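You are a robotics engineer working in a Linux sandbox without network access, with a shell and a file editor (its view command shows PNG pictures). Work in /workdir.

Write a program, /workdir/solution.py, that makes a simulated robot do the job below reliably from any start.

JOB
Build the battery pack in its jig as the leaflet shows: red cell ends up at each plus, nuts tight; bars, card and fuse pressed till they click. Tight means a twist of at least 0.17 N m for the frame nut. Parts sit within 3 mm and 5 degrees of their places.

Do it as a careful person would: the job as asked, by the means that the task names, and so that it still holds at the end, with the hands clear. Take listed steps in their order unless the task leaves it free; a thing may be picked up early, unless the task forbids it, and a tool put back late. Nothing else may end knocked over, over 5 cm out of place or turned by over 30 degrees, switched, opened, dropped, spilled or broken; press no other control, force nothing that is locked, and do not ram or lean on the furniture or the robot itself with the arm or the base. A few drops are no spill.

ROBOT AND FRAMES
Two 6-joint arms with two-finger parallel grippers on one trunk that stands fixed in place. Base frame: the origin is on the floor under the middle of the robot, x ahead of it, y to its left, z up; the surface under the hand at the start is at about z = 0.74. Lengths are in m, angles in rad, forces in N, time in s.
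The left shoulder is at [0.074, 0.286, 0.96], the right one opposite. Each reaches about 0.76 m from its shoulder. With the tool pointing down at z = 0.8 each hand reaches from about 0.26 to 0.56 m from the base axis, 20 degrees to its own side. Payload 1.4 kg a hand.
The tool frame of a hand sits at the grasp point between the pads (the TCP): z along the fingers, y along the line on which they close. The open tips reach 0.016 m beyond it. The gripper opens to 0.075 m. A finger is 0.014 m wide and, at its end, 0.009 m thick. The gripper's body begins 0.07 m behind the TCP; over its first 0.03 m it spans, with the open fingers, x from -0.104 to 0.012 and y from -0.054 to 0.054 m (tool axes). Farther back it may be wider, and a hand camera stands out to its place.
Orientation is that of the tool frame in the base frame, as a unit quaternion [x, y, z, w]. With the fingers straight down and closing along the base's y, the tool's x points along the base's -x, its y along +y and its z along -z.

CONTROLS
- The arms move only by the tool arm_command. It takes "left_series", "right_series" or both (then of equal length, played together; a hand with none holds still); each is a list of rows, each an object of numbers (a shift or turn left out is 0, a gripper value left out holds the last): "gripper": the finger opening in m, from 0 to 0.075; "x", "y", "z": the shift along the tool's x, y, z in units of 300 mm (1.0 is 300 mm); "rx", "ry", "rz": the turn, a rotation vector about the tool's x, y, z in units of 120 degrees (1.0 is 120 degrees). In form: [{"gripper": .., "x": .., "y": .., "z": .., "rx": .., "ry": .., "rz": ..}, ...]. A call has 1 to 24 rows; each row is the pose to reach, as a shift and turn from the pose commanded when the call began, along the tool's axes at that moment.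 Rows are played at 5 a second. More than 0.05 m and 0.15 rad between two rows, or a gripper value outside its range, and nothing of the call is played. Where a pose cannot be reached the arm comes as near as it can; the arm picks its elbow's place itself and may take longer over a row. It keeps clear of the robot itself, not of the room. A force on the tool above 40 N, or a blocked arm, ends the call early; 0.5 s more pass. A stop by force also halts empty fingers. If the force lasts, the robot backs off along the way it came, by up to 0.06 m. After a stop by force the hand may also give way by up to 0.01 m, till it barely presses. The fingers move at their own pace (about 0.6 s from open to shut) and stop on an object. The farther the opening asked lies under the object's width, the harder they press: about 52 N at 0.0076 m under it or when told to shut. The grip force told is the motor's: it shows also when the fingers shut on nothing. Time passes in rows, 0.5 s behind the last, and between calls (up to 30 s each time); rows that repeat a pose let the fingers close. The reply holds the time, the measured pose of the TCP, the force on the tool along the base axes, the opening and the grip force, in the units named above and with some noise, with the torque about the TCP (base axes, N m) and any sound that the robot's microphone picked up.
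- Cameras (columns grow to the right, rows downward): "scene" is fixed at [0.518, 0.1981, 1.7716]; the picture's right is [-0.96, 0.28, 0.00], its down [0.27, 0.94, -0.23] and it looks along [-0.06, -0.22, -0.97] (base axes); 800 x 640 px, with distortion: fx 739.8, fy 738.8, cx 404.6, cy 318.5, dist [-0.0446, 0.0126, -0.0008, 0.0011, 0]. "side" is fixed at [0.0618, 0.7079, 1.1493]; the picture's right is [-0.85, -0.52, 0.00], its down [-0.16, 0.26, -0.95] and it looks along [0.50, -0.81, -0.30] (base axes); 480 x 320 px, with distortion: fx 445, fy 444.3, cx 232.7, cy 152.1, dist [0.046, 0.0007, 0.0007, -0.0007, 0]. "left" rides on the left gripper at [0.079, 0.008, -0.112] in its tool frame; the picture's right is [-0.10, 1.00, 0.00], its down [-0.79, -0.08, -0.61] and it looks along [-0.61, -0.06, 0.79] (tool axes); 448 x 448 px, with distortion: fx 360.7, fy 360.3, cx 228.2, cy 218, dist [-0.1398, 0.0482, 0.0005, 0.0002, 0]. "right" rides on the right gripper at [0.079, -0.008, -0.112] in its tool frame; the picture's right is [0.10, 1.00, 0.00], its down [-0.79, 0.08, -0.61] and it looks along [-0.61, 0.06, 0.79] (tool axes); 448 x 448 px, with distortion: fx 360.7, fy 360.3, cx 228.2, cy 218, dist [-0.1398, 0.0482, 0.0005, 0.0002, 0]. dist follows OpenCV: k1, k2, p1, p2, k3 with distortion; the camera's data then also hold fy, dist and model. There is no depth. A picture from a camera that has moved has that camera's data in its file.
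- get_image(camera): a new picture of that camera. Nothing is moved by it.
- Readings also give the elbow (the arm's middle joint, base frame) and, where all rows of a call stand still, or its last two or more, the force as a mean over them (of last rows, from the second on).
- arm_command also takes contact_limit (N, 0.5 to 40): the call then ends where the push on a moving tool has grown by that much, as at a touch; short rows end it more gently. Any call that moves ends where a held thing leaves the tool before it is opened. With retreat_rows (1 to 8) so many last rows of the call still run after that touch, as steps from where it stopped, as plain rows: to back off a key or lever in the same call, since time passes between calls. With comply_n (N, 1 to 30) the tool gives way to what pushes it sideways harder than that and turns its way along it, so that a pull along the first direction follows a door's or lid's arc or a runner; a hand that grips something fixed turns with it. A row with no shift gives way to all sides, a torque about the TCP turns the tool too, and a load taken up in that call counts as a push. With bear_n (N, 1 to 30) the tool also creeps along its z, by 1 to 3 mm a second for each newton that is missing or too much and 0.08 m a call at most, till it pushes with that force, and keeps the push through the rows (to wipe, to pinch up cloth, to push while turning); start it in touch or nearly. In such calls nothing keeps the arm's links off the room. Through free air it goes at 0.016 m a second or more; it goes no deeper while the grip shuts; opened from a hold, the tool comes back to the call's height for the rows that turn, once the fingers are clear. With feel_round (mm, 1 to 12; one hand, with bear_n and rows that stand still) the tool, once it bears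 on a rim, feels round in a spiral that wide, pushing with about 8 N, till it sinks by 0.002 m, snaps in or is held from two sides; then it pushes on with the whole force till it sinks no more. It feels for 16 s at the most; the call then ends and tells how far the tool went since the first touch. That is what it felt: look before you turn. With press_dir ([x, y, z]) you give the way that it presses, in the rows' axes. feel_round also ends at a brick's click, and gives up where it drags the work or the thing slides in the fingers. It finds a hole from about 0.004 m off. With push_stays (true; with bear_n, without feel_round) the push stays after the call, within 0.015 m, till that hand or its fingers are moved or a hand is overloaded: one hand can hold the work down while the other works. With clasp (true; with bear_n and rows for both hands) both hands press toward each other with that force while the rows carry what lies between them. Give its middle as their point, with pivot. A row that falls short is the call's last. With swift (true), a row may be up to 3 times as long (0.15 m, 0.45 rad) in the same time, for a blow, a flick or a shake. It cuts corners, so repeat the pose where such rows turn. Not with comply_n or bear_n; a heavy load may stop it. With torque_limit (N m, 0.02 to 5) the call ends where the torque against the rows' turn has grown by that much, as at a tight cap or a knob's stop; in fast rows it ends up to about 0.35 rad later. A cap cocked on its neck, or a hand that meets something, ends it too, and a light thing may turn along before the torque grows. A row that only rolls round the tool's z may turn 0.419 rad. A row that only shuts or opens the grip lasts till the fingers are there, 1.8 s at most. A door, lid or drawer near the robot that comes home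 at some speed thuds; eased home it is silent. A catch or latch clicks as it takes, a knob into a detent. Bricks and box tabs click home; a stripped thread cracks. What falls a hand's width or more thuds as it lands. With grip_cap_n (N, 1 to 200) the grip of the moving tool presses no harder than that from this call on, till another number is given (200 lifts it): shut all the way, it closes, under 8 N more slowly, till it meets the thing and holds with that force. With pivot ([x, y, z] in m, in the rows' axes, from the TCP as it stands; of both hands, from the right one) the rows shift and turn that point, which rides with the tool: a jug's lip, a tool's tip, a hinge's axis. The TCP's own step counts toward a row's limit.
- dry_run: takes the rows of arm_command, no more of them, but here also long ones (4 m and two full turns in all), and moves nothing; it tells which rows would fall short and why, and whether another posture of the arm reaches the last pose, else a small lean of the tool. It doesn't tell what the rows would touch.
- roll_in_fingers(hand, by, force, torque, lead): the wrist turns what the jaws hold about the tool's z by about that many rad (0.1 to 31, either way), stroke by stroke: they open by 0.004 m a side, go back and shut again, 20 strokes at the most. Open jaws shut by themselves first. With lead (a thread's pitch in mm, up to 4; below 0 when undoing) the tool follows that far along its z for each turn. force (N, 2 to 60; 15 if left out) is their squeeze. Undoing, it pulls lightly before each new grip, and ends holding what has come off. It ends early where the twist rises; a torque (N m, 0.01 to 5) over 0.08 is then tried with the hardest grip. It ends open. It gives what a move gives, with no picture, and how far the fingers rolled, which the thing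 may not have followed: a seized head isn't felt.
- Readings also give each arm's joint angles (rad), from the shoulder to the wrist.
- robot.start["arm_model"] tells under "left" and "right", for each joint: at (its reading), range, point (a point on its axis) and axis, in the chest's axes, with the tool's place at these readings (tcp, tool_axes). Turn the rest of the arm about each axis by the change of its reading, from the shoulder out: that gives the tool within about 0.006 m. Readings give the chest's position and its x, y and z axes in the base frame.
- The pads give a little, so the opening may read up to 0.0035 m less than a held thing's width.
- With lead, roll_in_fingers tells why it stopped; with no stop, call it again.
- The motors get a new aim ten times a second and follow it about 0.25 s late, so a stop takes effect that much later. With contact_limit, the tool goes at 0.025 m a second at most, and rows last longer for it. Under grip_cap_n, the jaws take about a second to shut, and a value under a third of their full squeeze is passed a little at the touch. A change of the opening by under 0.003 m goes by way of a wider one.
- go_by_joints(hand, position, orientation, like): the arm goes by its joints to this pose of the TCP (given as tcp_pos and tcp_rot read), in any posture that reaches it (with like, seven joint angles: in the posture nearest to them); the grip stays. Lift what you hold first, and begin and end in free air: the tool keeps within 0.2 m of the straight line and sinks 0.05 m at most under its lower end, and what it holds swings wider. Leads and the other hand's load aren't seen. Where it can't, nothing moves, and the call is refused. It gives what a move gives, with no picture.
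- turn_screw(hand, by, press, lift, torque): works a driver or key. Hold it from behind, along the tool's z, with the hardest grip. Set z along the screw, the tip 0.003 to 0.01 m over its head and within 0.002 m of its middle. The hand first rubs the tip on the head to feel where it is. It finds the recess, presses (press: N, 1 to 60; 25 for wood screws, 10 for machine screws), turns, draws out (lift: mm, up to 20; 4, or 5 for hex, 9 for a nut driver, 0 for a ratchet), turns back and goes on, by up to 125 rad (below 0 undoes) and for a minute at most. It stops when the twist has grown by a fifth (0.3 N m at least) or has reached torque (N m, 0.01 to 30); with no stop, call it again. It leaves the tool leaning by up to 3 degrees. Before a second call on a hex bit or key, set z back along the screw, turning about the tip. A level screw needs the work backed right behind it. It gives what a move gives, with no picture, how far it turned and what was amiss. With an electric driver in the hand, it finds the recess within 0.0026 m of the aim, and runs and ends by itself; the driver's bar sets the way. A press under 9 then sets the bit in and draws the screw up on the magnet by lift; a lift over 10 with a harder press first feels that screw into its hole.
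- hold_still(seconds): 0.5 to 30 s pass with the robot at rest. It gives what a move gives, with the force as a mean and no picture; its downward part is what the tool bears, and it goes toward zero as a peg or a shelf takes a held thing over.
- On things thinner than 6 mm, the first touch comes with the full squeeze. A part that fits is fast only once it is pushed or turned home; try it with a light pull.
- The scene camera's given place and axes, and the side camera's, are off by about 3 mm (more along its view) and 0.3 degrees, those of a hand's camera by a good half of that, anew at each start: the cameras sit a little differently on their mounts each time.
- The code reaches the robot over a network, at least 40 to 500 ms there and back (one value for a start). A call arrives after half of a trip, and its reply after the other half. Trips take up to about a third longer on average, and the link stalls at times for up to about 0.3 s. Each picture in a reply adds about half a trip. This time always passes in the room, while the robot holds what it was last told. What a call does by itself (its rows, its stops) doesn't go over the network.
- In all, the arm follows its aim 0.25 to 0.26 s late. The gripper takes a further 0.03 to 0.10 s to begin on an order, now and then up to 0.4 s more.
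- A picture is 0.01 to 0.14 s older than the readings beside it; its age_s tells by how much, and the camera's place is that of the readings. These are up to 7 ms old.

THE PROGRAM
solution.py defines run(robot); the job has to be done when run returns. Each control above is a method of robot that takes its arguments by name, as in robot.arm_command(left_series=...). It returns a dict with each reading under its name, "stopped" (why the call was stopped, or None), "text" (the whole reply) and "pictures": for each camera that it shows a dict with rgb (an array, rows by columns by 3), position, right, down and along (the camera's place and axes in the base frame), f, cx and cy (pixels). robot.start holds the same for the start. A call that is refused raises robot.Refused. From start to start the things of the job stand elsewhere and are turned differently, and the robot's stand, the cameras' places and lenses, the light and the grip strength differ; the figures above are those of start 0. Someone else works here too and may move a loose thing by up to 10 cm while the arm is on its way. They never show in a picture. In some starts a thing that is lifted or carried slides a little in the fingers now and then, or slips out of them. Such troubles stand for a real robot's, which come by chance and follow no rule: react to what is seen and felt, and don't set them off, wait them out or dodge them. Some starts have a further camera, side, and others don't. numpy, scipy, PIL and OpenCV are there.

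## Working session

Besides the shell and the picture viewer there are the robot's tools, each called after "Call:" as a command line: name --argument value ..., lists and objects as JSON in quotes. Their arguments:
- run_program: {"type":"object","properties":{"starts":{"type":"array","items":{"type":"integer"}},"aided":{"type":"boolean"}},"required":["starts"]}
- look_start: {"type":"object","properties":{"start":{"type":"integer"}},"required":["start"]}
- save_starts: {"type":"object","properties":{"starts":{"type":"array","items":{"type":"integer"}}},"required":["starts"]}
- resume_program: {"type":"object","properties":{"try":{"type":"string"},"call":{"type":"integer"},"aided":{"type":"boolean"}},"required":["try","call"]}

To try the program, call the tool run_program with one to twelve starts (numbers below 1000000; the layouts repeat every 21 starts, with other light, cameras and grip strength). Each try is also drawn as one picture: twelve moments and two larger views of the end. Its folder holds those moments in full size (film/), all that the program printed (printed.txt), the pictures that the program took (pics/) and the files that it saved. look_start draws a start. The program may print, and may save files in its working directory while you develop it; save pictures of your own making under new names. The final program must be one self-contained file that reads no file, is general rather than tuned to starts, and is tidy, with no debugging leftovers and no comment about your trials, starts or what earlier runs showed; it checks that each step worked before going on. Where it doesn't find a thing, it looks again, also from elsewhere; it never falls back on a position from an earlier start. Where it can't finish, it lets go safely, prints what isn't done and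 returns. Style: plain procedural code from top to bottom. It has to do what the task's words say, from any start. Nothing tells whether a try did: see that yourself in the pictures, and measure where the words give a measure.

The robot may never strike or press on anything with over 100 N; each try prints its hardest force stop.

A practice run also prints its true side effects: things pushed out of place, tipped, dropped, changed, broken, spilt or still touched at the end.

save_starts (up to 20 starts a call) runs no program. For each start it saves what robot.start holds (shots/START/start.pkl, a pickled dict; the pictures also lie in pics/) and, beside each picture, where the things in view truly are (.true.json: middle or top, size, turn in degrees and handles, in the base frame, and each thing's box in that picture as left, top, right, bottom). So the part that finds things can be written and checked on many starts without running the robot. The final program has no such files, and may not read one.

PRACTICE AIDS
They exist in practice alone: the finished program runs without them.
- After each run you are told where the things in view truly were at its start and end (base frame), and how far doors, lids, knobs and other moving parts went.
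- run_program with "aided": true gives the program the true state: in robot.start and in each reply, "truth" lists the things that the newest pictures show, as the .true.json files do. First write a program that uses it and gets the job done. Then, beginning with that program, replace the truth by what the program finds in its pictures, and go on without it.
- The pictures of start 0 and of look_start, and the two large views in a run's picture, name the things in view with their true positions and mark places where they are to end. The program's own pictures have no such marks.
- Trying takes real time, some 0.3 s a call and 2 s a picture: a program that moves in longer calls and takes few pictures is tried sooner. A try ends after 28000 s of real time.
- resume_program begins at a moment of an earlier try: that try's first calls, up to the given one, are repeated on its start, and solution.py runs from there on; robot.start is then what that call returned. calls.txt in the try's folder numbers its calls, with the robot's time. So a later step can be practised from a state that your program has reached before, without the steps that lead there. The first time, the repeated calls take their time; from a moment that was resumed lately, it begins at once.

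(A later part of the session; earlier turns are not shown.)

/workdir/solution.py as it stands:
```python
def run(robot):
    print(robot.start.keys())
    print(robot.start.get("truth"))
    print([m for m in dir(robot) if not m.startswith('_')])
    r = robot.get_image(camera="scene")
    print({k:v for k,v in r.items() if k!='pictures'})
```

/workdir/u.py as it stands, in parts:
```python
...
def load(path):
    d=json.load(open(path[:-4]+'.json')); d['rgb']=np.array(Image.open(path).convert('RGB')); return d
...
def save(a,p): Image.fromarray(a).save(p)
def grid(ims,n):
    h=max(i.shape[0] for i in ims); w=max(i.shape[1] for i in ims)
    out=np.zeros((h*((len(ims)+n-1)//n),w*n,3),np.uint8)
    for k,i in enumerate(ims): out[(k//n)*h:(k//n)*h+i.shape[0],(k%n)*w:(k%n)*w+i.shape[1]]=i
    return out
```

View /workdir/v/o1.png

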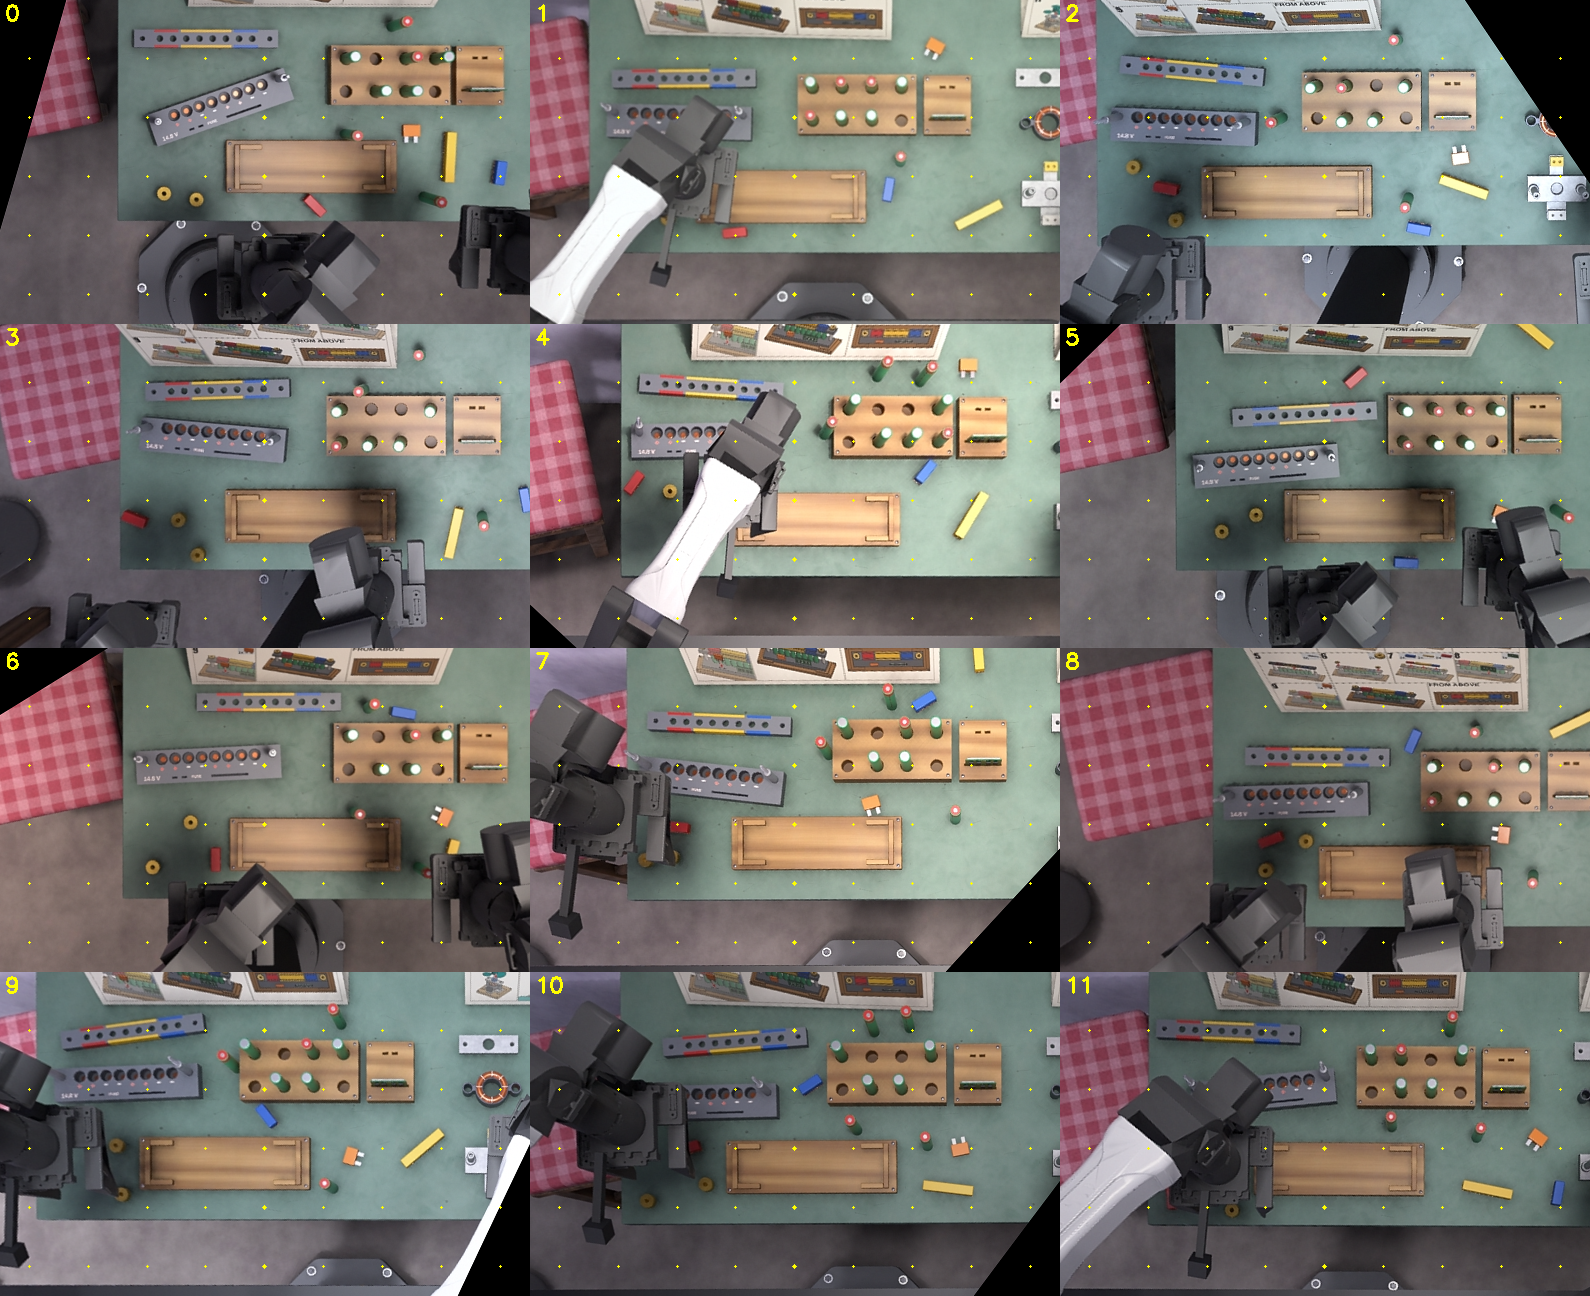

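View /workdir/v/o2.png

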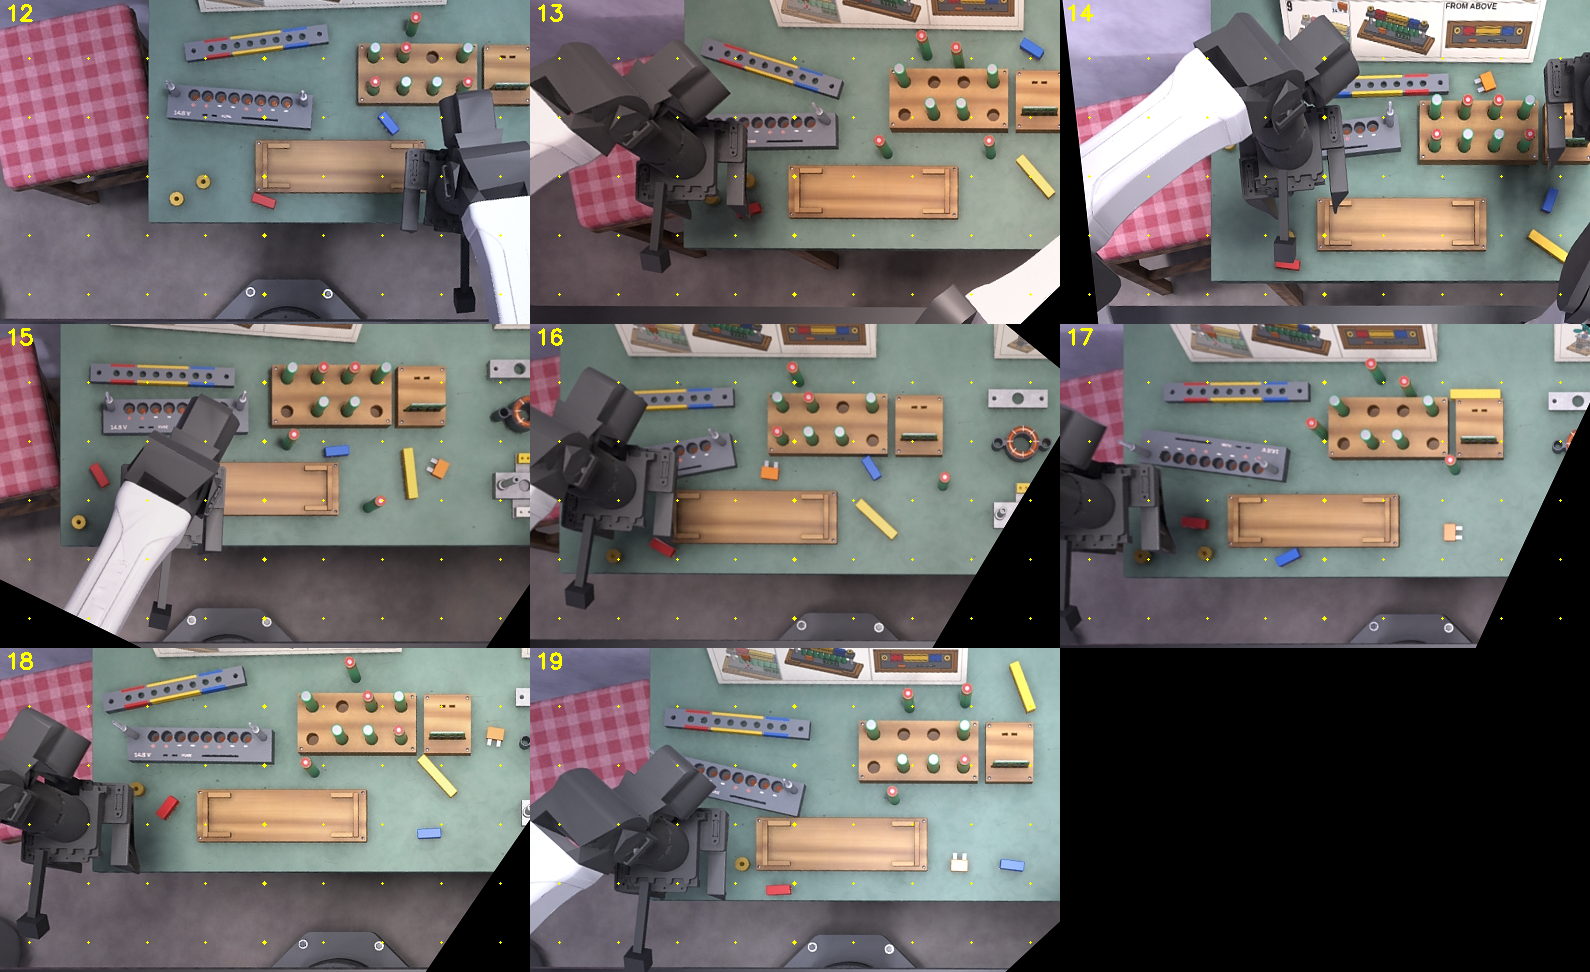

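```bash
cd /workdir; python3 -c "
from u import *
c=load('shots/7/pics/000_scene.png')
src=np.float32([[518,42],[772,238],[630,385],[433,212]])
M=cv2.getPerspectiveTransform(src,np.float32([[0,0],[1500,0],[1500,1050],[0,1050]]))
save(cv2.warpPerspective(c['rgb'],M,(1500,1050),flags=cv2.INTER_LANCZOS4),'v/leaf.png')
"
```

```text
(no output)
```

View /workdir/v/leaf.png

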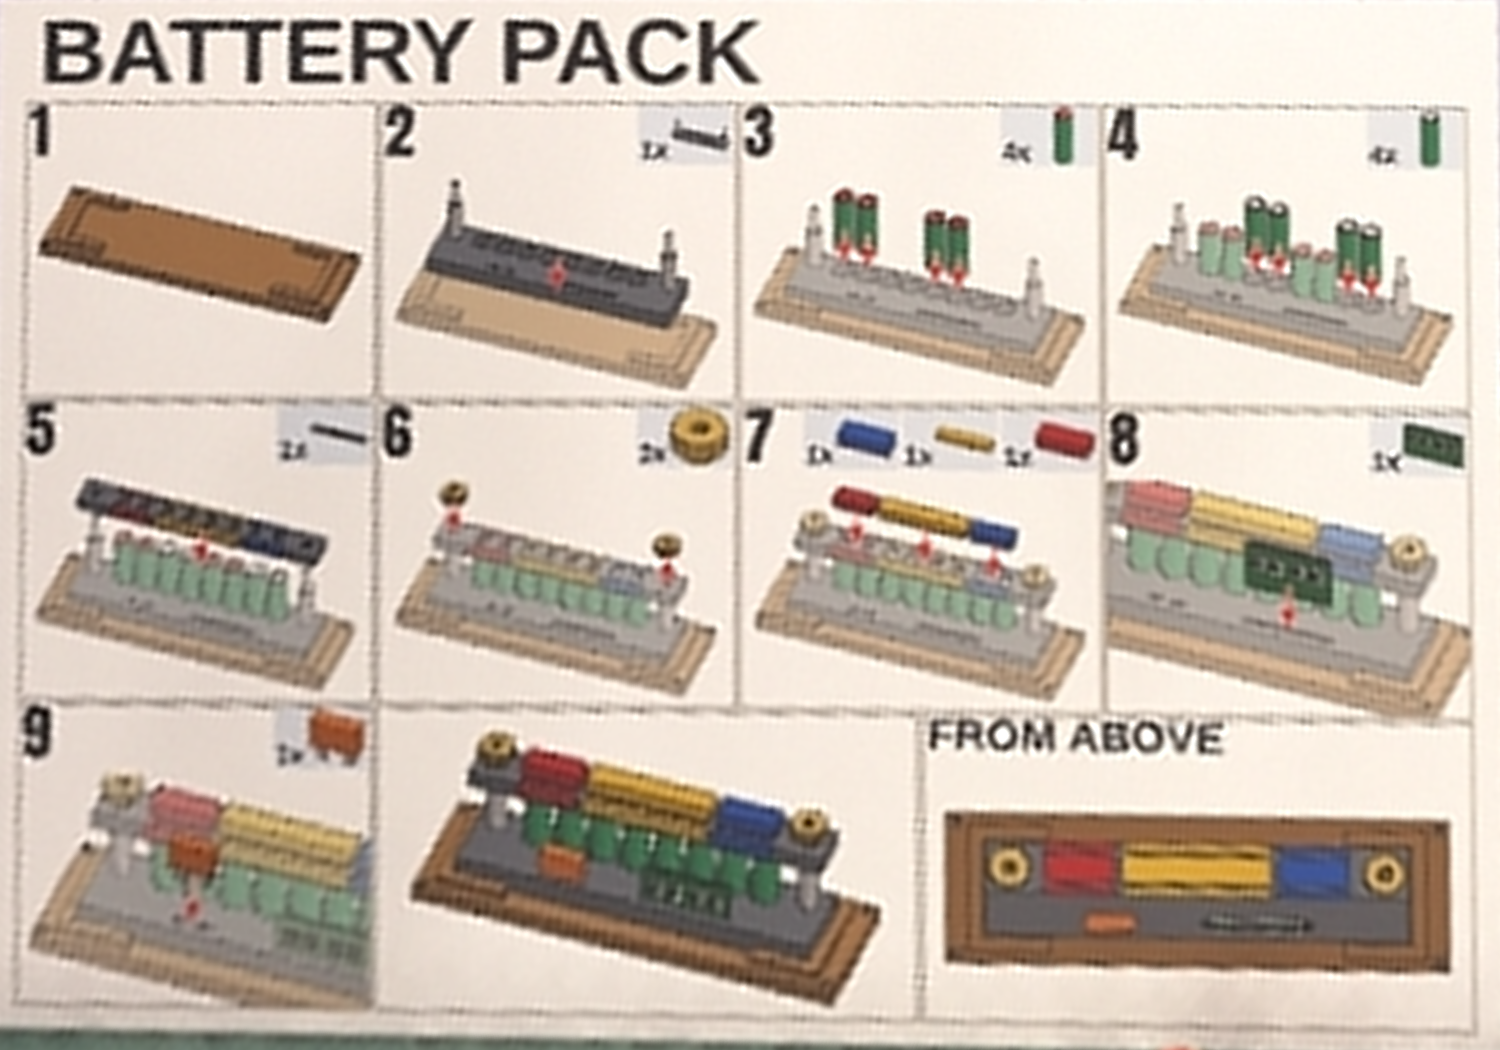

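```bash
cd /workdir; cat > kin.py <<'EOF'
import numpy as np
from scipy.spatial.transform import Rotation as Rot
J=[0,1,3,4,5,6]
def rv(v): return Rot.from_rotvec(v).as_matrix()
def lg(R): return Rot.from_matrix(R).as_rotvec()
def T(R,p):
    M=np.eye(4); M[:3,:3]=R; M[:3,3]=p; return M
def tcp(r,h): return T(Rot.from_quat(r[h+'_tcp_rot']).as_matrix(), r[h+'_tcp_pos'])
def down(yaw=0,pitch=0,roll=0):
    return rv([0,0,np.radians(yaw)])@np.diag([-1.,1,-1])@rv([0,-np.radians(pitch),0])@rv([np.radians(roll),0,0])
def fk(m,q,chest=(0,0,0.96)):
    M=T(np.eye(3),chest); ax=[];pt=[]
    for k,j in enumerate(J):
        a=np.array(m['axis'][j]); a=a/np.linalg.norm(a); p=np.array(m['point'][j])
        ax.append(M[:3,:3]@a); pt.append(M[:3,:3]@p+M[:3,3])
        R=rv(a*(q[k]-m['at'][j])); M=M@T(R,p-R@p)
    u,_,vt=np.linalg.svd(np.array(m['tool_axes']).T)
    return M@T(u@vt,m['tcp']),np.array(ax),np.array(pt)
def ik(m,G,q0=None):
    lo,hi=np.array([m['range'][j] for j in J]).T.copy(); lo[2]=0.3
    q=np.array([m['at'][j] for j in J]) if q0 is None else np.array(q0)
    for i in range(60):
        M,ax,pt=fk(m,q)
        e=np.r_[G[:3,3]-M[:3,3],0.3*lg(G[:3,:3]@M[:3,:3].T)]
        if np.linalg.norm(e)<1e-5: break
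        A=np.c_[np.cross(ax,M[:3,3]-pt),0.3*ax].T
        d=np.linalg.solve(A.T@A+1e-4*np.eye(6),A.T@e)
        q=np.clip(q+d*min(1,0.4/np.abs(d).max()),lo,hi)
    return q,np.linalg.norm(e)
EOF
cat > ex.py <<'EOF'
import sys,pickle,time,os
class X: pass
S=X()
def init(robot):
    S.robot=robot; S.r=robot.start; S.log=[]; S.cmd={h:tcp(S.r,h) for h in('left','right')}
def call(name,**k):
    r=getattr(S.robot,name)(**k)
    if 'time' in r and name!='get_image': S.r=r
    S.log.append((name,k,{a:b for a,b in r.items() if a!='pictures'},{h:S.cmd[h].copy() for h in S.cmd}))
    return r
def go(h,G,grip=None,step=0.04,hold=0,**kw):
    A=S.cmd[h]
    d=A[:3,:3].T@(G[:3,3]-A[:3,3]); w=lg(A[:3,:3].T@G[:3,:3])
    n=int(max(1,np.ceil(np.linalg.norm(d)/step),np.ceil(np.linalg.norm(w)/0.13)))
    if n+hold>24:
        go(h,A@T(rv(w/2),d/2),grip,step,**kw); return go(h,G,grip,step,hold,**kw)
    rows=[]
    for i in range(1,n+1+hold):
        f=min(1,i/n)
        row=dict(zip(('x','y','z','rx','ry','rz'),map(float,np.r_[d*f/0.3,w*f/np.radians(120)])))
        if grip is not None: row['gripper']=grip
        rows.append(row)
    S.cmd[h]=G.copy()
    r=call('arm_command',**{h+'_series':rows},**kw)
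    M=tcp(r,h)
    print(len(S.log),h,'t',r['time'],'cmd',G[:3,3].round(4),'err mm',((M[:3,3]-G[:3,3])*1e3).round(1),'deg',np.degrees(lg(M[:3,:3]@G[:3,:3].T)).round(1),'F',r[h+'_wrist_force'],'gap',r[h+'_finger_gap'],r['stopped'] or '')
    return r
def pic(c):
    r=call('get_image',camera=c); S.log[-1][2]['pic']=r['pictures'][c]; S.log[-1][2]['state']={a:b for a,b in S.r.items() if a!='pictures'}; return r['pictures'][c]
def done():
    pickle.dump((S.log,{a:b for a,b in S.robot.start.items()}),open('log.pkl','wb'))
EOF
python3 -c "
from kin import *
import pickle
m=pickle.load(open('shots/0/start.pkl','rb'))['arm_model']
for h in ('left','right'):
  for p,y,pi in [([.35,.1,.85],0,0),([.45,.1,.85],0,0),([.45,.1,.85],-90,0),([.45,.1,.85],90,0),([.45,-.1,.85],0,0),([.55,.1,.85],0,30),([.55,.1,.85],0,-30)]:
    q,e=ik(m[h],T(down(y,pi),p)); print(h,p,y,pi,q.round(2),round(e,4), down(y,pi)[:,2].round(2))
"
cat > e1.py <<'EOF'
def run(robot):
    init(robot)
    print(os.getcwd(), os.path.exists('/workdir/u.py'))
    t=time.time()
    r=go('left',T(down(0),[0.33,0.15,0.92]))
    print(r['text']); print(r.keys(), list(r.get('pictures',{})), time.time()-t)
    t=time.time();pic('left'); print(time.time()-t)
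    print(call('get_image',camera='left').keys())
    for p,y,pi in [([.33,.15,.85],0,0),([.40,.15,.85],0,0),([.45,.15,.85],0,0),([.45,.08,.85],0,0),([.45,.08,.83],-40,0),([.40,.03,.85],-40,0),([.45,.15,.85],-90,0),([.45,.15,.85],45,0),([.33,.05,.82],0,0),([.33,.22,.80],0,0)]:
        go('left',T(down(y,pi),p)); pic('left')
    go('left',T(down(0),[0.25,0.35,0.95]))
    go('right',T(down(0),[0.33,-0.2,0.92])); pic('right')
    for p,y,pi in [([.33,-.2,.85],0,0),([.40,-.2,.86],0,0),([.45,-.2,.86],0,0),([.45,-.08,.87],0,0),([.45,-.08,.87],40,0),([.40,-.03,.87],40,0),([.45,-.2,.86],90,0),([.45,-.2,.86],-45,0),([.33,-.05,.82],0,0),([.33,-.22,.84],0,0)]:
        go('right',T(down(y,pi),p)); pic('right')
    pic('scene')
    done()
EOF
cat kin.py ex.py e1.py > solution.py
```

```text
left [0.35, 0.1, 0.85] 0 0 [0.54 0.54 1.66 0.94 1.57 0.54] 0.0 [ 0.  0. -1.]
left [0.45, 0.1, 0.85] 0 0 [0.43 0.91 1.03 1.2  1.57 0.43] 0.0 [ 0.  0. -1.]
left [0.45, 0.1, 0.85] -90 0 [ 0.56  0.82  1.19  1.13  1.57 -1.01] 0.0 [ 0.  0. -1.]
left [0.45, 0.1, 0.85] 90 0 [0.38 0.65 1.48 1.01 1.57 1.95] 0.0 [ 0.  0. -1.]
left [0.45, -0.1, 0.85] 0 0 [0.74 1.69 0.3  1.54 1.57 0.75] 0.2604 [ 0.  0. -1.]
left [0.55, 0.1, 0.85] 0 30 [0.42 0.8  1.26 0.59 1.78 0.37] 0.0 [ 0.5   0.   -0.87]
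left [0.55, 0.1, 0.85] 0 -30 [0.32 1.97 0.3  1.54 1.41 0.29] 0.3468 [-0.5   0.   -0.87]
right [0.35, 0.1, 0.85] 0 0 [0.87 1.31 0.3  1.54 1.57 0.88] 0.0108 [ 0.  0. -1.]
right [0.45, 0.1, 0.85] 0 0 [0.74 1.7  0.3  1.54 1.57 0.75] 0.2606 [ 0.  0. -1.]
right [0.45, 0.1, 0.85] -90 0 [0.73 1.37 0.3  1.54 1.56 2.06] 0.091 [ 0.  0. -1.]
right [0.45, 0.1, 0.85] 90 0 [ 0.85  1.7   0.3   1.54  1.57 -0.73] 0.2623 [ 0.  0. -1.]
right [0.45, -0.1, 0.85] 0 0 [0.43 0.91 1.03 1.2  1.57 0.43] 0.0 [ 0.  0. -1.]
right [0.55, 0.1, 0.85] 0 30 [0.73 1.63 0.3  1.54 1.91 0.65] 0.3383 [ 0.5   0.   -0.87]
right [0.55, 0.1, 0.85] 0 -30 [0.58 2.06 0.3  1.54 1.29 0.56] 0.4572 [-0.5   0.   -0.87]
```

Call:
run_program --starts '[2]'

```text
start 2: the program ran to its end; ended at 46 s after 47 calls; force stops 0; side effects: none; picture: runs/004_start2/film.png
truly, at the start (base frame, m): 
truly, at the end (base frame, m): 
t', 'taken', 'pictures'])
4 left t 2.6 cmd [0.33 0.15 0.85] err mm [ 3.5 -1.4  0.9] deg [ 0.  -0.1  0.2] F [-0.6, -0.3, 1.1] gap 0.0747 
6 left t 3.9 cmd [0.4  0.15 0.85] err mm [ 2.6  0.  -3.3] deg [ 0.  -0.2  0.3] F [-4.1, 0.6, 0.6] gap 0.0747 
8 left t 5.2 cmd [0.45 0.15 0.85] err mm [ 2.2 -0.6 -1.2] deg [ 0.  -0.2  0.3] F [-4.6, 1.3, 0.3] gap 0.0747 
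10 left t 6.5 cmd [0.45 0.08 0.85] err mm [ 1.9 -0.1 -0.8] deg [-0.1 -0.2 -0.1] F [-4.8, 2.6, -0.9] gap 0.0747 
12 left t 8.6 cmd [0.45 0.08 0.83] err mm [0.  1.4 0.2] deg [0.  0.1 0.5] F [3.1, -2.4, 0.7] gap 0.0747 
14 left t 9.9 cmd [0.4  0.03 0.85] err mm [ 0.7  4.  -3.3] deg [ 0.   0.1 -0.1] F [3.7, -2.2, 0.2] gap 0.0747 
16 left t 12.2 cmd [0.45 0.15 0.85] err mm [-1.6  0.7  0.2] deg [0.2 0.1 0.4] F [3.8, -1.3, -0.3] gap 0.0747 
18 left t 16.9 cmd [0.45 0.15 0.85] err mm [-1.2  0.9 -1.4] deg [ 0.2  0.4 -0.6] F [4.0, -0.5, -0.4] gap 0.0747 
20 left t 19.3 cmd [0.33 0.05 0.82] err mm [1.1 0.4 0.7] deg [0.2 0.3 0.6] F [1.0, -0.7, 0.6] gap 0.0747 
22 left t 21.2 cmd [0.33 0.22 0.8 ] err mm [0.2 2.8 3.3] deg [0.3 0.1 0.3] F [2.2, -1.0, 0.2] gap 0.0747 
24 left t 23.3 cmd [0.25 0.35 0.95] err mm [ 0.9  1.8 -2.3] deg [0.6 0.  0.5] F [0.3, -0.6, -2.0] gap 0.0747 
25 right t 25.3 cmd [ 0.33 -0.2   0.92] err mm [-1.5  1.4  3. ] deg [0.1 0.2 0.3] F [-3.1, 0.0, -1.6] gap 0.0751 
27 right t 26.6 cmd [ 0.33 -0.2   0.85] err mm [1.6 1.9 5.3] deg [0.2 0.  0.1] F [-0.4, 0.0, 1.0] gap 0.0751 
29 right t 27.9 cmd [ 0.4  -0.2   0.86] err mm [0.9 2.6 1.7] deg [ 0.2 -0.2 -0.2] F [-3.4, -1.0, 0.8] gap 0.0751 
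31 right t 29.2 cmd [ 0.45 -0.2   0.86] err mm [1.2 2.  0.9] deg [ 0.2 -0.2 -0.2] F [-5.0, -0.6, -0.1] gap 0.0751 
33 right t 30.9 cmd [ 0.45 -0.08  0.87] err mm [1.7 2.7 1.5] deg [ 0.3 -0.2  0.3] F [-4.9, -2.3, -0.7] gap 0.0751 
35 right t 33.0 cmd [ 0.45 -0.08  0.87] err mm [-0.7  0.  -1.3] deg [-0.   0.1 -0.4] F [-2.1, -2.1, -0.7] gap 0.0751 
37 right t 34.4 cmd [ 0.4  -0.03  0.87] err mm [-1.  -0.8 -2.4] deg [-0.   0.4  0.1] F [4.4, 3.3, -0.4] gap 0.0751 
39 right t 36.6 cmd [ 0.45 -0.2   0.86] err mm [-2.  -1.  -2.5] deg [-0.2  0.3 -0.2] F [5.1, 1.5, -0.5] gap 0.0751 
41 right t 41.5 cmd [ 0.45 -0.2   0.86] err mm [-1.5  0.3 -0.2] deg [-0.1  0.4  0.4] F [-2.3, -0.8, -0.7] gap 0.0751 
43 right t 43.8 cmd [ 0.33 -0.05  0.82] err mm [-2.3 -0.2  2. ] deg [ 0.1  0.1 -0.5] F [-3.0, -1.9, 0.3] gap 0.0751 
45 right t 45.7 cmd [ 0.33 -0.22  0.84] err mm [-1.8  0.   1.5] deg [-0.2  0.3 -0.2] F [-0.4, 0.1, -0.5] gap 0.0751
```

```bash
cd /workdir; head -32 runs/004_start2/printed.txt | cut -c1-300; ls runs/004_start2 runs/004_start2/pics | head -30; python3 -c "
from u import *
import glob
f=sorted(glob.glob('runs/004_start2/pics/*_left.png'))[2:]
print(f)
save(grid([load(x)['rgb'] for x in f[:12]],4),'v/a.png')
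f=sorted(glob.glob('runs/004_start2/pics/*_right.png'))[1:]
save(grid([load(x)['rgb'] for x in f[:12]],4),'v/b.png')
"
```

```text
/workdir/runs/004_start2 True
1 left t 1.0 cmd [0.33 0.15 0.92] err mm [ 1.7 -1.2  0.7] deg [0.  0.  0.2] F [2.4, -0.9, 0.0] gap 0.0747 
time: 1.0
left_tcp_pos: [0.3317, 0.1488, 0.9207]
left_tcp_rot: [-0.002, 1.0, 0.0, 0.0]
left_wrist_force: [2.4, -0.9, 0.0]
left_moment: [-0.02, 0.02, -0.03]
left_finger_gap: 0.0747
left_grasp_force: 0.0
left_joint angles: [0.447, 0.319, 0.0, 1.689, 1.134, 1.571, 0.449]
left_elbow: [0.1529, 0.2559, 1.211]
right_tcp_pos: [0.2795, -0.4338, 1.0096]
right_tcp_rot: [0.002, 1.0, -0.004, -0.001]
right_wrist_force: [-1.2, -0.7, 0.0]
right_moment: [0.01, -0.02, -0.04]
right_finger_gap: 0.0751
right_grasp_force: 0.0
right_joint angles: [-0.466, 0.093, 0.0, 1.611, 1.436, 1.578, -0.463]
right_elbow: [0.1013, -0.3211, 1.2216]
left joints allow a turn about the tool's z of: [2.618, -1.571]
chest position: [0.0001, 0.0001, 0.9599]
chest axes: [[1.0, 0.0, 0.0], [0.0, 1.0, 0.0], [0.0, 0.0, 1.0]]
dict_keys(['stopped', 'text', 'time', 'left_tcp_pos', 'left_tcp_rot', 'left_wrist_force', 'left_moment', 'left_finger_gap', 'left_grasp_force', 'left_joint angles', 'left_elbow', 'right_tcp_pos', 'right_tcp_rot', 'right_wrist_force', 'right_moment', 'right_finger_gap', 'right_grasp_force', 'right_jo
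1.445206642150879
dict_keys(['stopped', 'text', 'taken', 'pictures'])
4 left t 2.6 cmd [0.33 0.15 0.85] err mm [ 3.5 -1.4  0.9] deg [ 0.  -0.1  0.2] F [-0.6, -0.3, 1.1] gap 0.0747 
6 left t 3.9 cmd [0.4  0.15 0.85] err mm [ 2.6  0.  -3.3] deg [ 0.  -0.2  0.3] F [-4.1, 0.6, 0.6] gap 0.0747 
8 left t 5.2 cmd [0.45 0.15 0.85] err mm [ 2.2 -0.6 -1.2] deg [ 0.  -0.2  0.3] F [-4.6, 1.3, 0.3] gap 0.0747 
10 left t 6.5 cmd [0.45 0.08 0.85] err mm [ 1.9 -0.1 -0.8] deg [-0.1 -0.2 -0.1] F [-4.8, 2.6, -0.9] gap 0.0747 
12 left t 8.6 cmd [0.45 0.08 0.83] err mm [0.  1.4 0.2] deg [0.  0.1 0.5] F [3.1, -2.4, 0.7] gap 0.0747 
14 left t 9.9 cmd [0.4  0.03 0.85] err mm [ 0.7  4.  -3.3] deg [ 0.   0.1 -0.1] F [3.7, -2.2, 0.2] gap 0.0747 
16 left t 12.2 cmd [0.45 0.15 0.85] err mm [-1.6  0.7  0.2] deg [0.2 0.1 0.4] F [3.8, -1.3, -0.3] gap 0.0747 
runs/004_start2:
calls.txt
film
film.png
log.pkl
pics
printed.txt
solution.py

runs/004_start2/pics:
000_left.json
000_left.png
000_right.json
000_right.png
000_scene.json
000_scene.png
000_side.json
000_side.png
002_left.json
002_left.png
003_left.json
003_left.png
005_left.json
005_left.png
007_left.json
007_left.png
010_left.json
010_left.png
012_left.json
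012_left.png
['runs/004_start2/pics/003_left.png', 'runs/004_start2/pics/005_left.png', 'runs/004_start2/pics/007_left.png', 'runs/004_start2/pics/010_left.png', 'runs/004_start2/pics/012_left.png', 'runs/004_start2/pics/014_left.png', 'runs/004_start2/pics/016_left.png', 'runs/004_start2/pics/019_left.png', 'runs/004_start2/pics/021_left.png', 'runs/004_start2/pics/024_left.png', 'runs/004_start2/pics/026_left.png']
```

View /workdir/v/a.png

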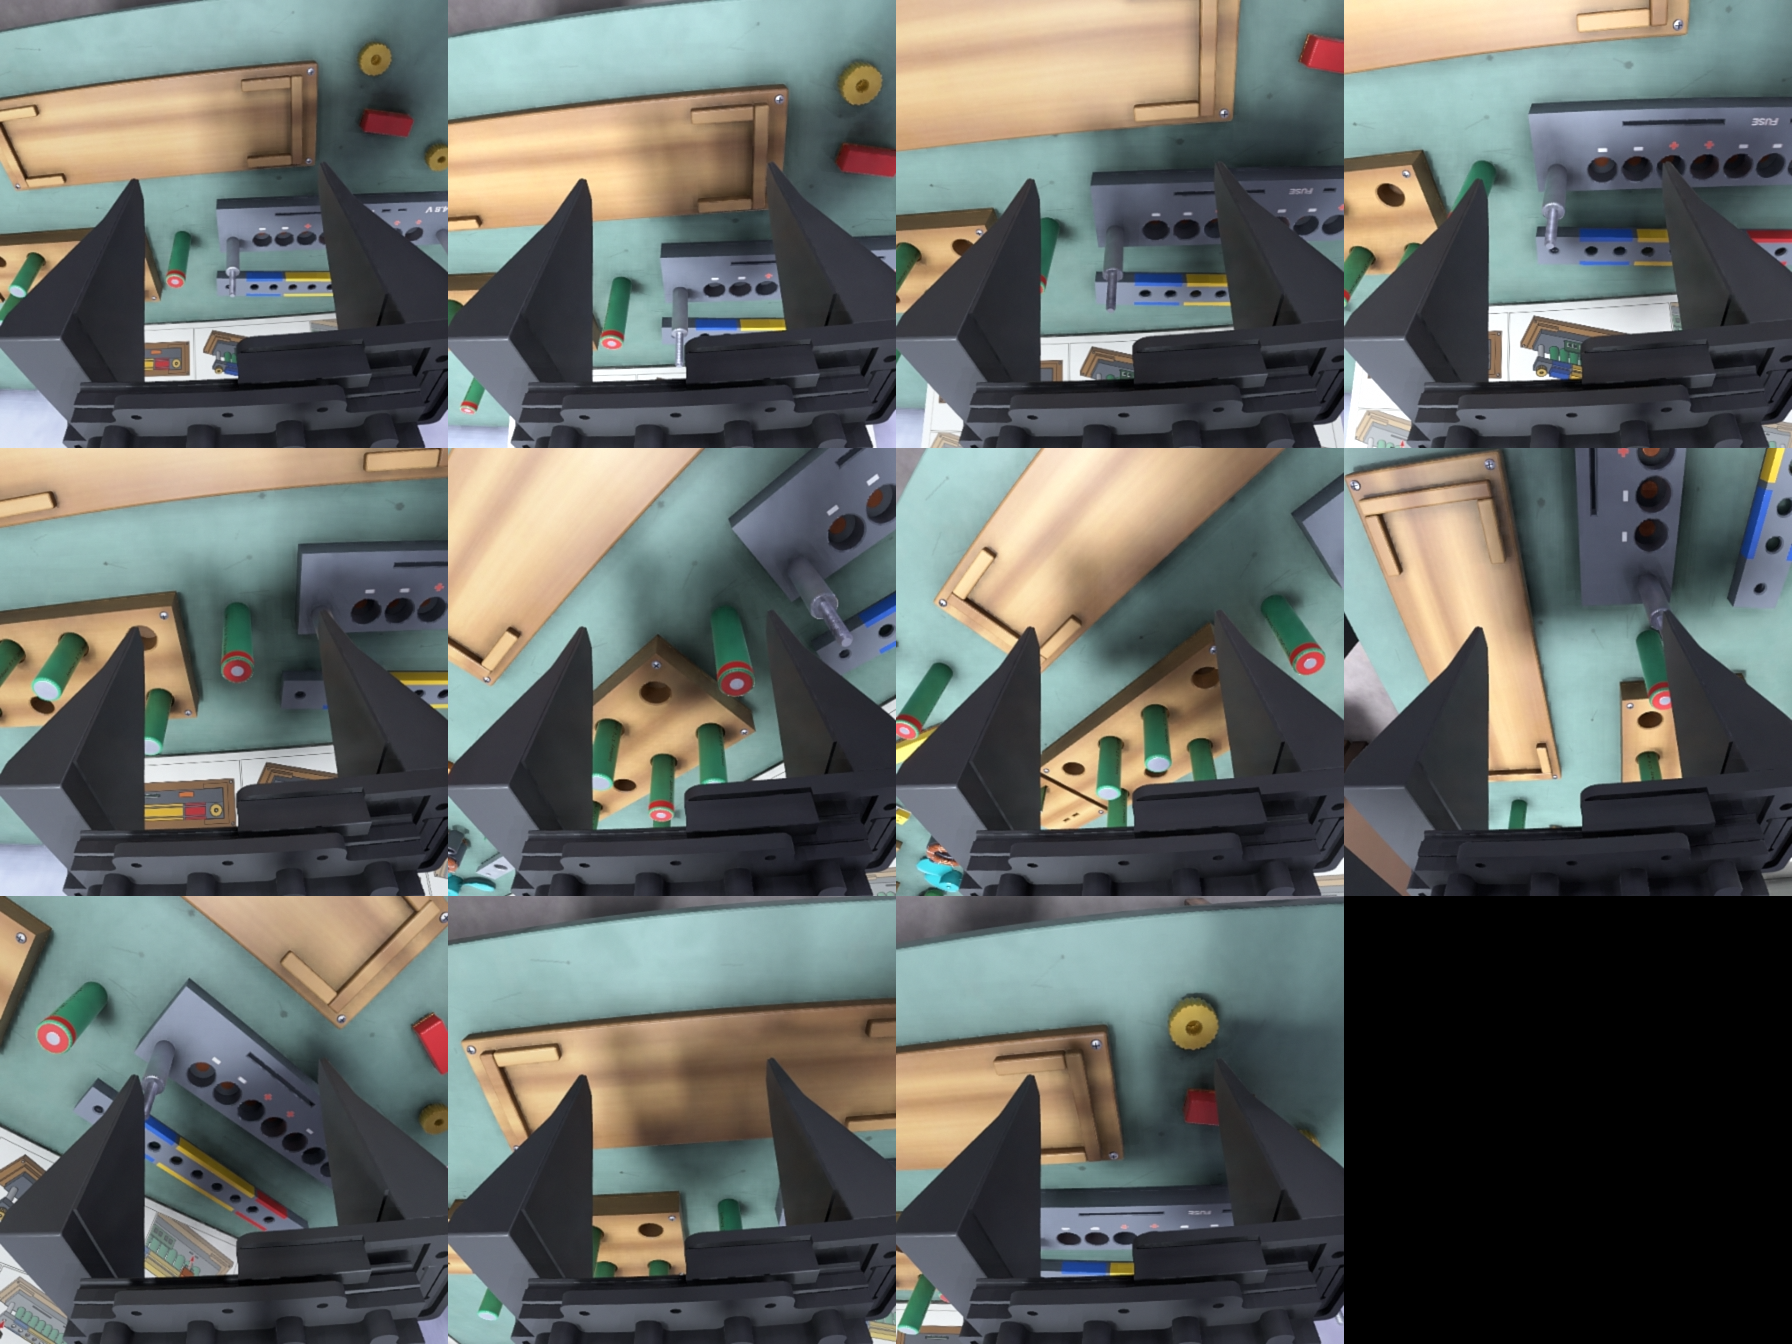

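View /workdir/v/b.png

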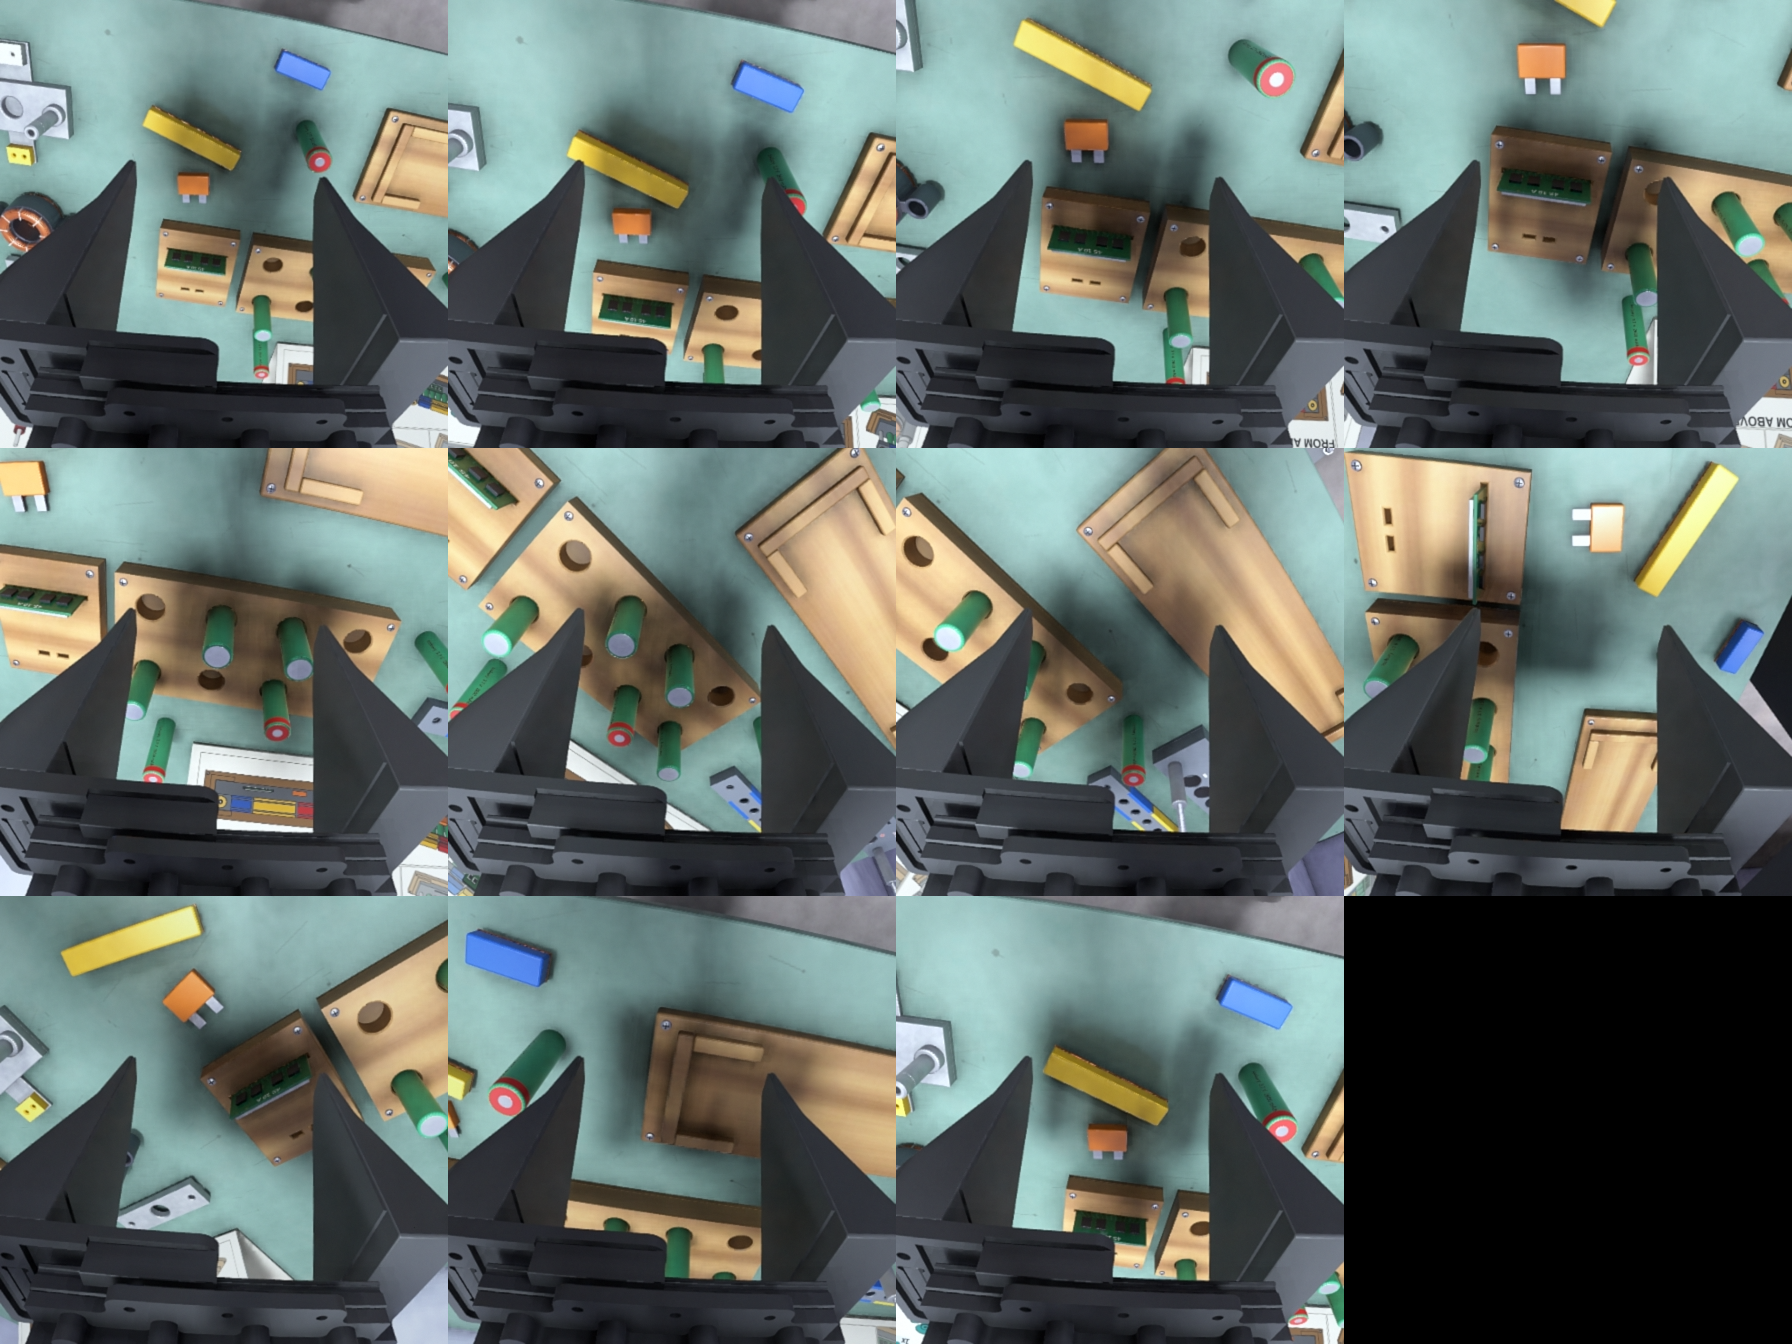

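```bash
cd /workdir; sed -n 22p runs/004_start2/printed.txt | cut -c480-; cat > e2.py <<'EOF'
def run(robot):
    init(robot)
    for p,y,pi in [([.33,.15,.90],0,0),([.42,.12,.86],0,25),([.47,.12,.84],0,30),([.49,.17,.83],0,10),([.55,.17,.83],0,25),([.57,.12,.83],0,15),([.57,.20,.82],0,15),([.47,.22,.84],0,0),([.42,.22,.83],-30,20),([.36,.22,.785],0,10),([.33,.22,.785],0,35),([.33,.22,.80],-60,30),([.40,.10,.87],-90,25),([.35,.10,.83],-40,10)]:
        go('left',T(down(y,pi),p)); pic('left')
    go('left',T(down(0),[0.25,0.35,0.95]))
    go('right',T(down(0),[0.33,-0.2,0.92]))
    for p,y,pi in [([.33,-.33,.80],0,0),([.35,-.33,.785],0,35),([.43,-.33,.80],0,10),([.47,-.32,.84],0,30),([.47,-.32,.85],90,0),([.44,-.34,.85],90,25),([.33,-.26,.85],0,25),([.28,-.26,.79],0,30),([.28,-.26,.85],0,0),([.35,-.12,.84],0,0),([.35,-.12,.84],0,30),([.47,-.18,.87],0,30),([.55,-.20,.87],0,40),([.55,-.10,.90],0,50),([.55,-.02,.90],20,50)]:
        go('right',T(down(y,pi),p)); pic('right')
    pic('scene')
    done()
EOF
cat kin.py ex.py e2.py > solution.py
```

```text
(no output)
```

Call:
run_program --starts '[2]'

```text
start 2: the program ran to its end; ended at 58 s after 61 calls; force stops 0; side effects: none; picture: runs/005_start2/film.png
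truly, at the start (base frame, m): 
truly, at the end (base frame, m): 
 0.785] err mm [ 1.7 -1.2  1.9] deg [ 0.  -0.1 -0.3] F [0.7, 0.1, 0.2] gap 0.0747 
21 left t 17.6 cmd [0.33  0.22  0.785] err mm [ 0.3 -0.2  1. ] deg [ 0.2  0.4 -0.4] F [2.8, -0.7, -1.4] gap 0.0747 
23 left t 20.3 cmd [0.33 0.22 0.8 ] err mm [1.3 0.4 0.3] deg [ 0.4 -0.   0.3] F [-1.6, 0.2, 0.1] gap 0.0747 
25 left t 22.3 cmd [0.4  0.1  0.87] err mm [-1.   1.4 -0.5] deg [-0.2  0.1  0.3] F [-3.7, 1.9, -0.7] gap 0.0747 
27 left t 24.6 cmd [0.35 0.1  0.83] err mm [ 0.6 -0.9 -0.4] deg [-0.3 -0.2 -0.3] F [1.1, -0.4, 0.9] gap 0.0747 
29 left t 27.1 cmd [0.25 0.35 0.95] err mm [-2.1 -2.   0.1] deg [-0.1 -0.3  0.3] F [-0.3, -0.6, -1.3] gap 0.0747 
30 right t 29.1 cmd [ 0.33 -0.2   0.92] err mm [1.1 3.2 0.1] deg [0.1 0.1 0.2] F [-1.2, -0.1, -0.2] gap 0.0751 
31 right t 30.8 cmd [ 0.33 -0.33  0.8 ] err mm [1.2 1.2 2.4] deg [-0.1 -0.1 -0.2] F [-1.1, 0.2, 1.8] gap 0.0751 
33 right t 32.7 cmd [ 0.35  -0.33   0.785] err mm [-1.   0.5 -0.6] deg [ 0.1  0.3 -0.1] F [1.8, -0.5, -1.4] gap 0.0751 
35 right t 34.4 cmd [ 0.43 -0.33  0.8 ] err mm [-1.   0.5  2.1] deg [ 0.1 -0.4  0.1] F [-2.1, -0.4, 0.0] gap 0.0751 
37 right t 35.9 cmd [ 0.47 -0.32  0.84] err mm [-1.4 -2.6 -1.6] deg [-0.1  0.6  0.2] F [4.0, 0.1, 0.4] gap 0.0751 
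39 right t 39.4 cmd [ 0.47 -0.32  0.85] err mm [0.2 0.7 0.7] deg [ 0.3 -0.3 -0.4] F [-3.0, -0.4, -0.4] gap 0.0751 
41 right t 41.2 cmd [ 0.44 -0.34  0.85] err mm [-0.5 -0.2 -0.5] deg [-0.2  0.  -0.1] F [-1.2, 0.4, -0.3] gap 0.0751 
43 right t 44.7 cmd [ 0.33 -0.26  0.85] err mm [-0.5 -0.4 -0.8] deg [0.4 0.  0.3] F [2.5, 0.4, -0.5] gap 0.0751 
45 right t 46.1 cmd [ 0.28 -0.26  0.79] err mm [13.8 -0.1 18.8] deg [-0.   1.8  0.5] F [-0.1, 0.1, 1.8] gap 0.0751 
47 right t 48.0 cmd [ 0.28 -0.26  0.85] err mm [15.4 -0.3 20. ] deg [-0.2  1.4 -0.1] F [-2.4, -0.5, 0.4] gap 0.0751 
49 right t 49.7 cmd [ 0.35 -0.12  0.84] err mm [17.  -1.2 19.4] deg [-0.1  1.3  0.5] F [-3.0, -1.1, 0.7] gap 0.0751 
51 right t 51.6 cmd [ 0.35 -0.12  0.84] err mm [14.2  0.1 17.2] deg [0.2 2.  0.3] F [2.1, 2.0, -0.6] gap 0.0751 
53 right t 53.3 cmd [ 0.47 -0.18  0.87] err mm [14.2 -2.5 16.1] deg [-0.   1.2 -0.4] F [-3.4, -0.4, 0.0] gap 0.0751 
55 right t 54.9 cmd [ 0.55 -0.2   0.87] err mm [12.9  0.3 14.2] deg [ 0.2  1.4 -0.2] F [1.6, 0.4, 0.8] gap 0.0751 
57 right t 56.4 cmd [ 0.55 -0.1   0.9 ] err mm [12.9 -1.6 12.3] deg [-0.2  1.7  0.2] F [-2.1, -1.4, -0.2] gap 0.0751 
59 right t 57.9 cmd [ 0.55 -0.02  0.9 ] err mm [16.  -2.2 17.2] deg [ 0.5  1.  -0.4] F [-3.3, -3.0, -0.7] gap 0.0751
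```

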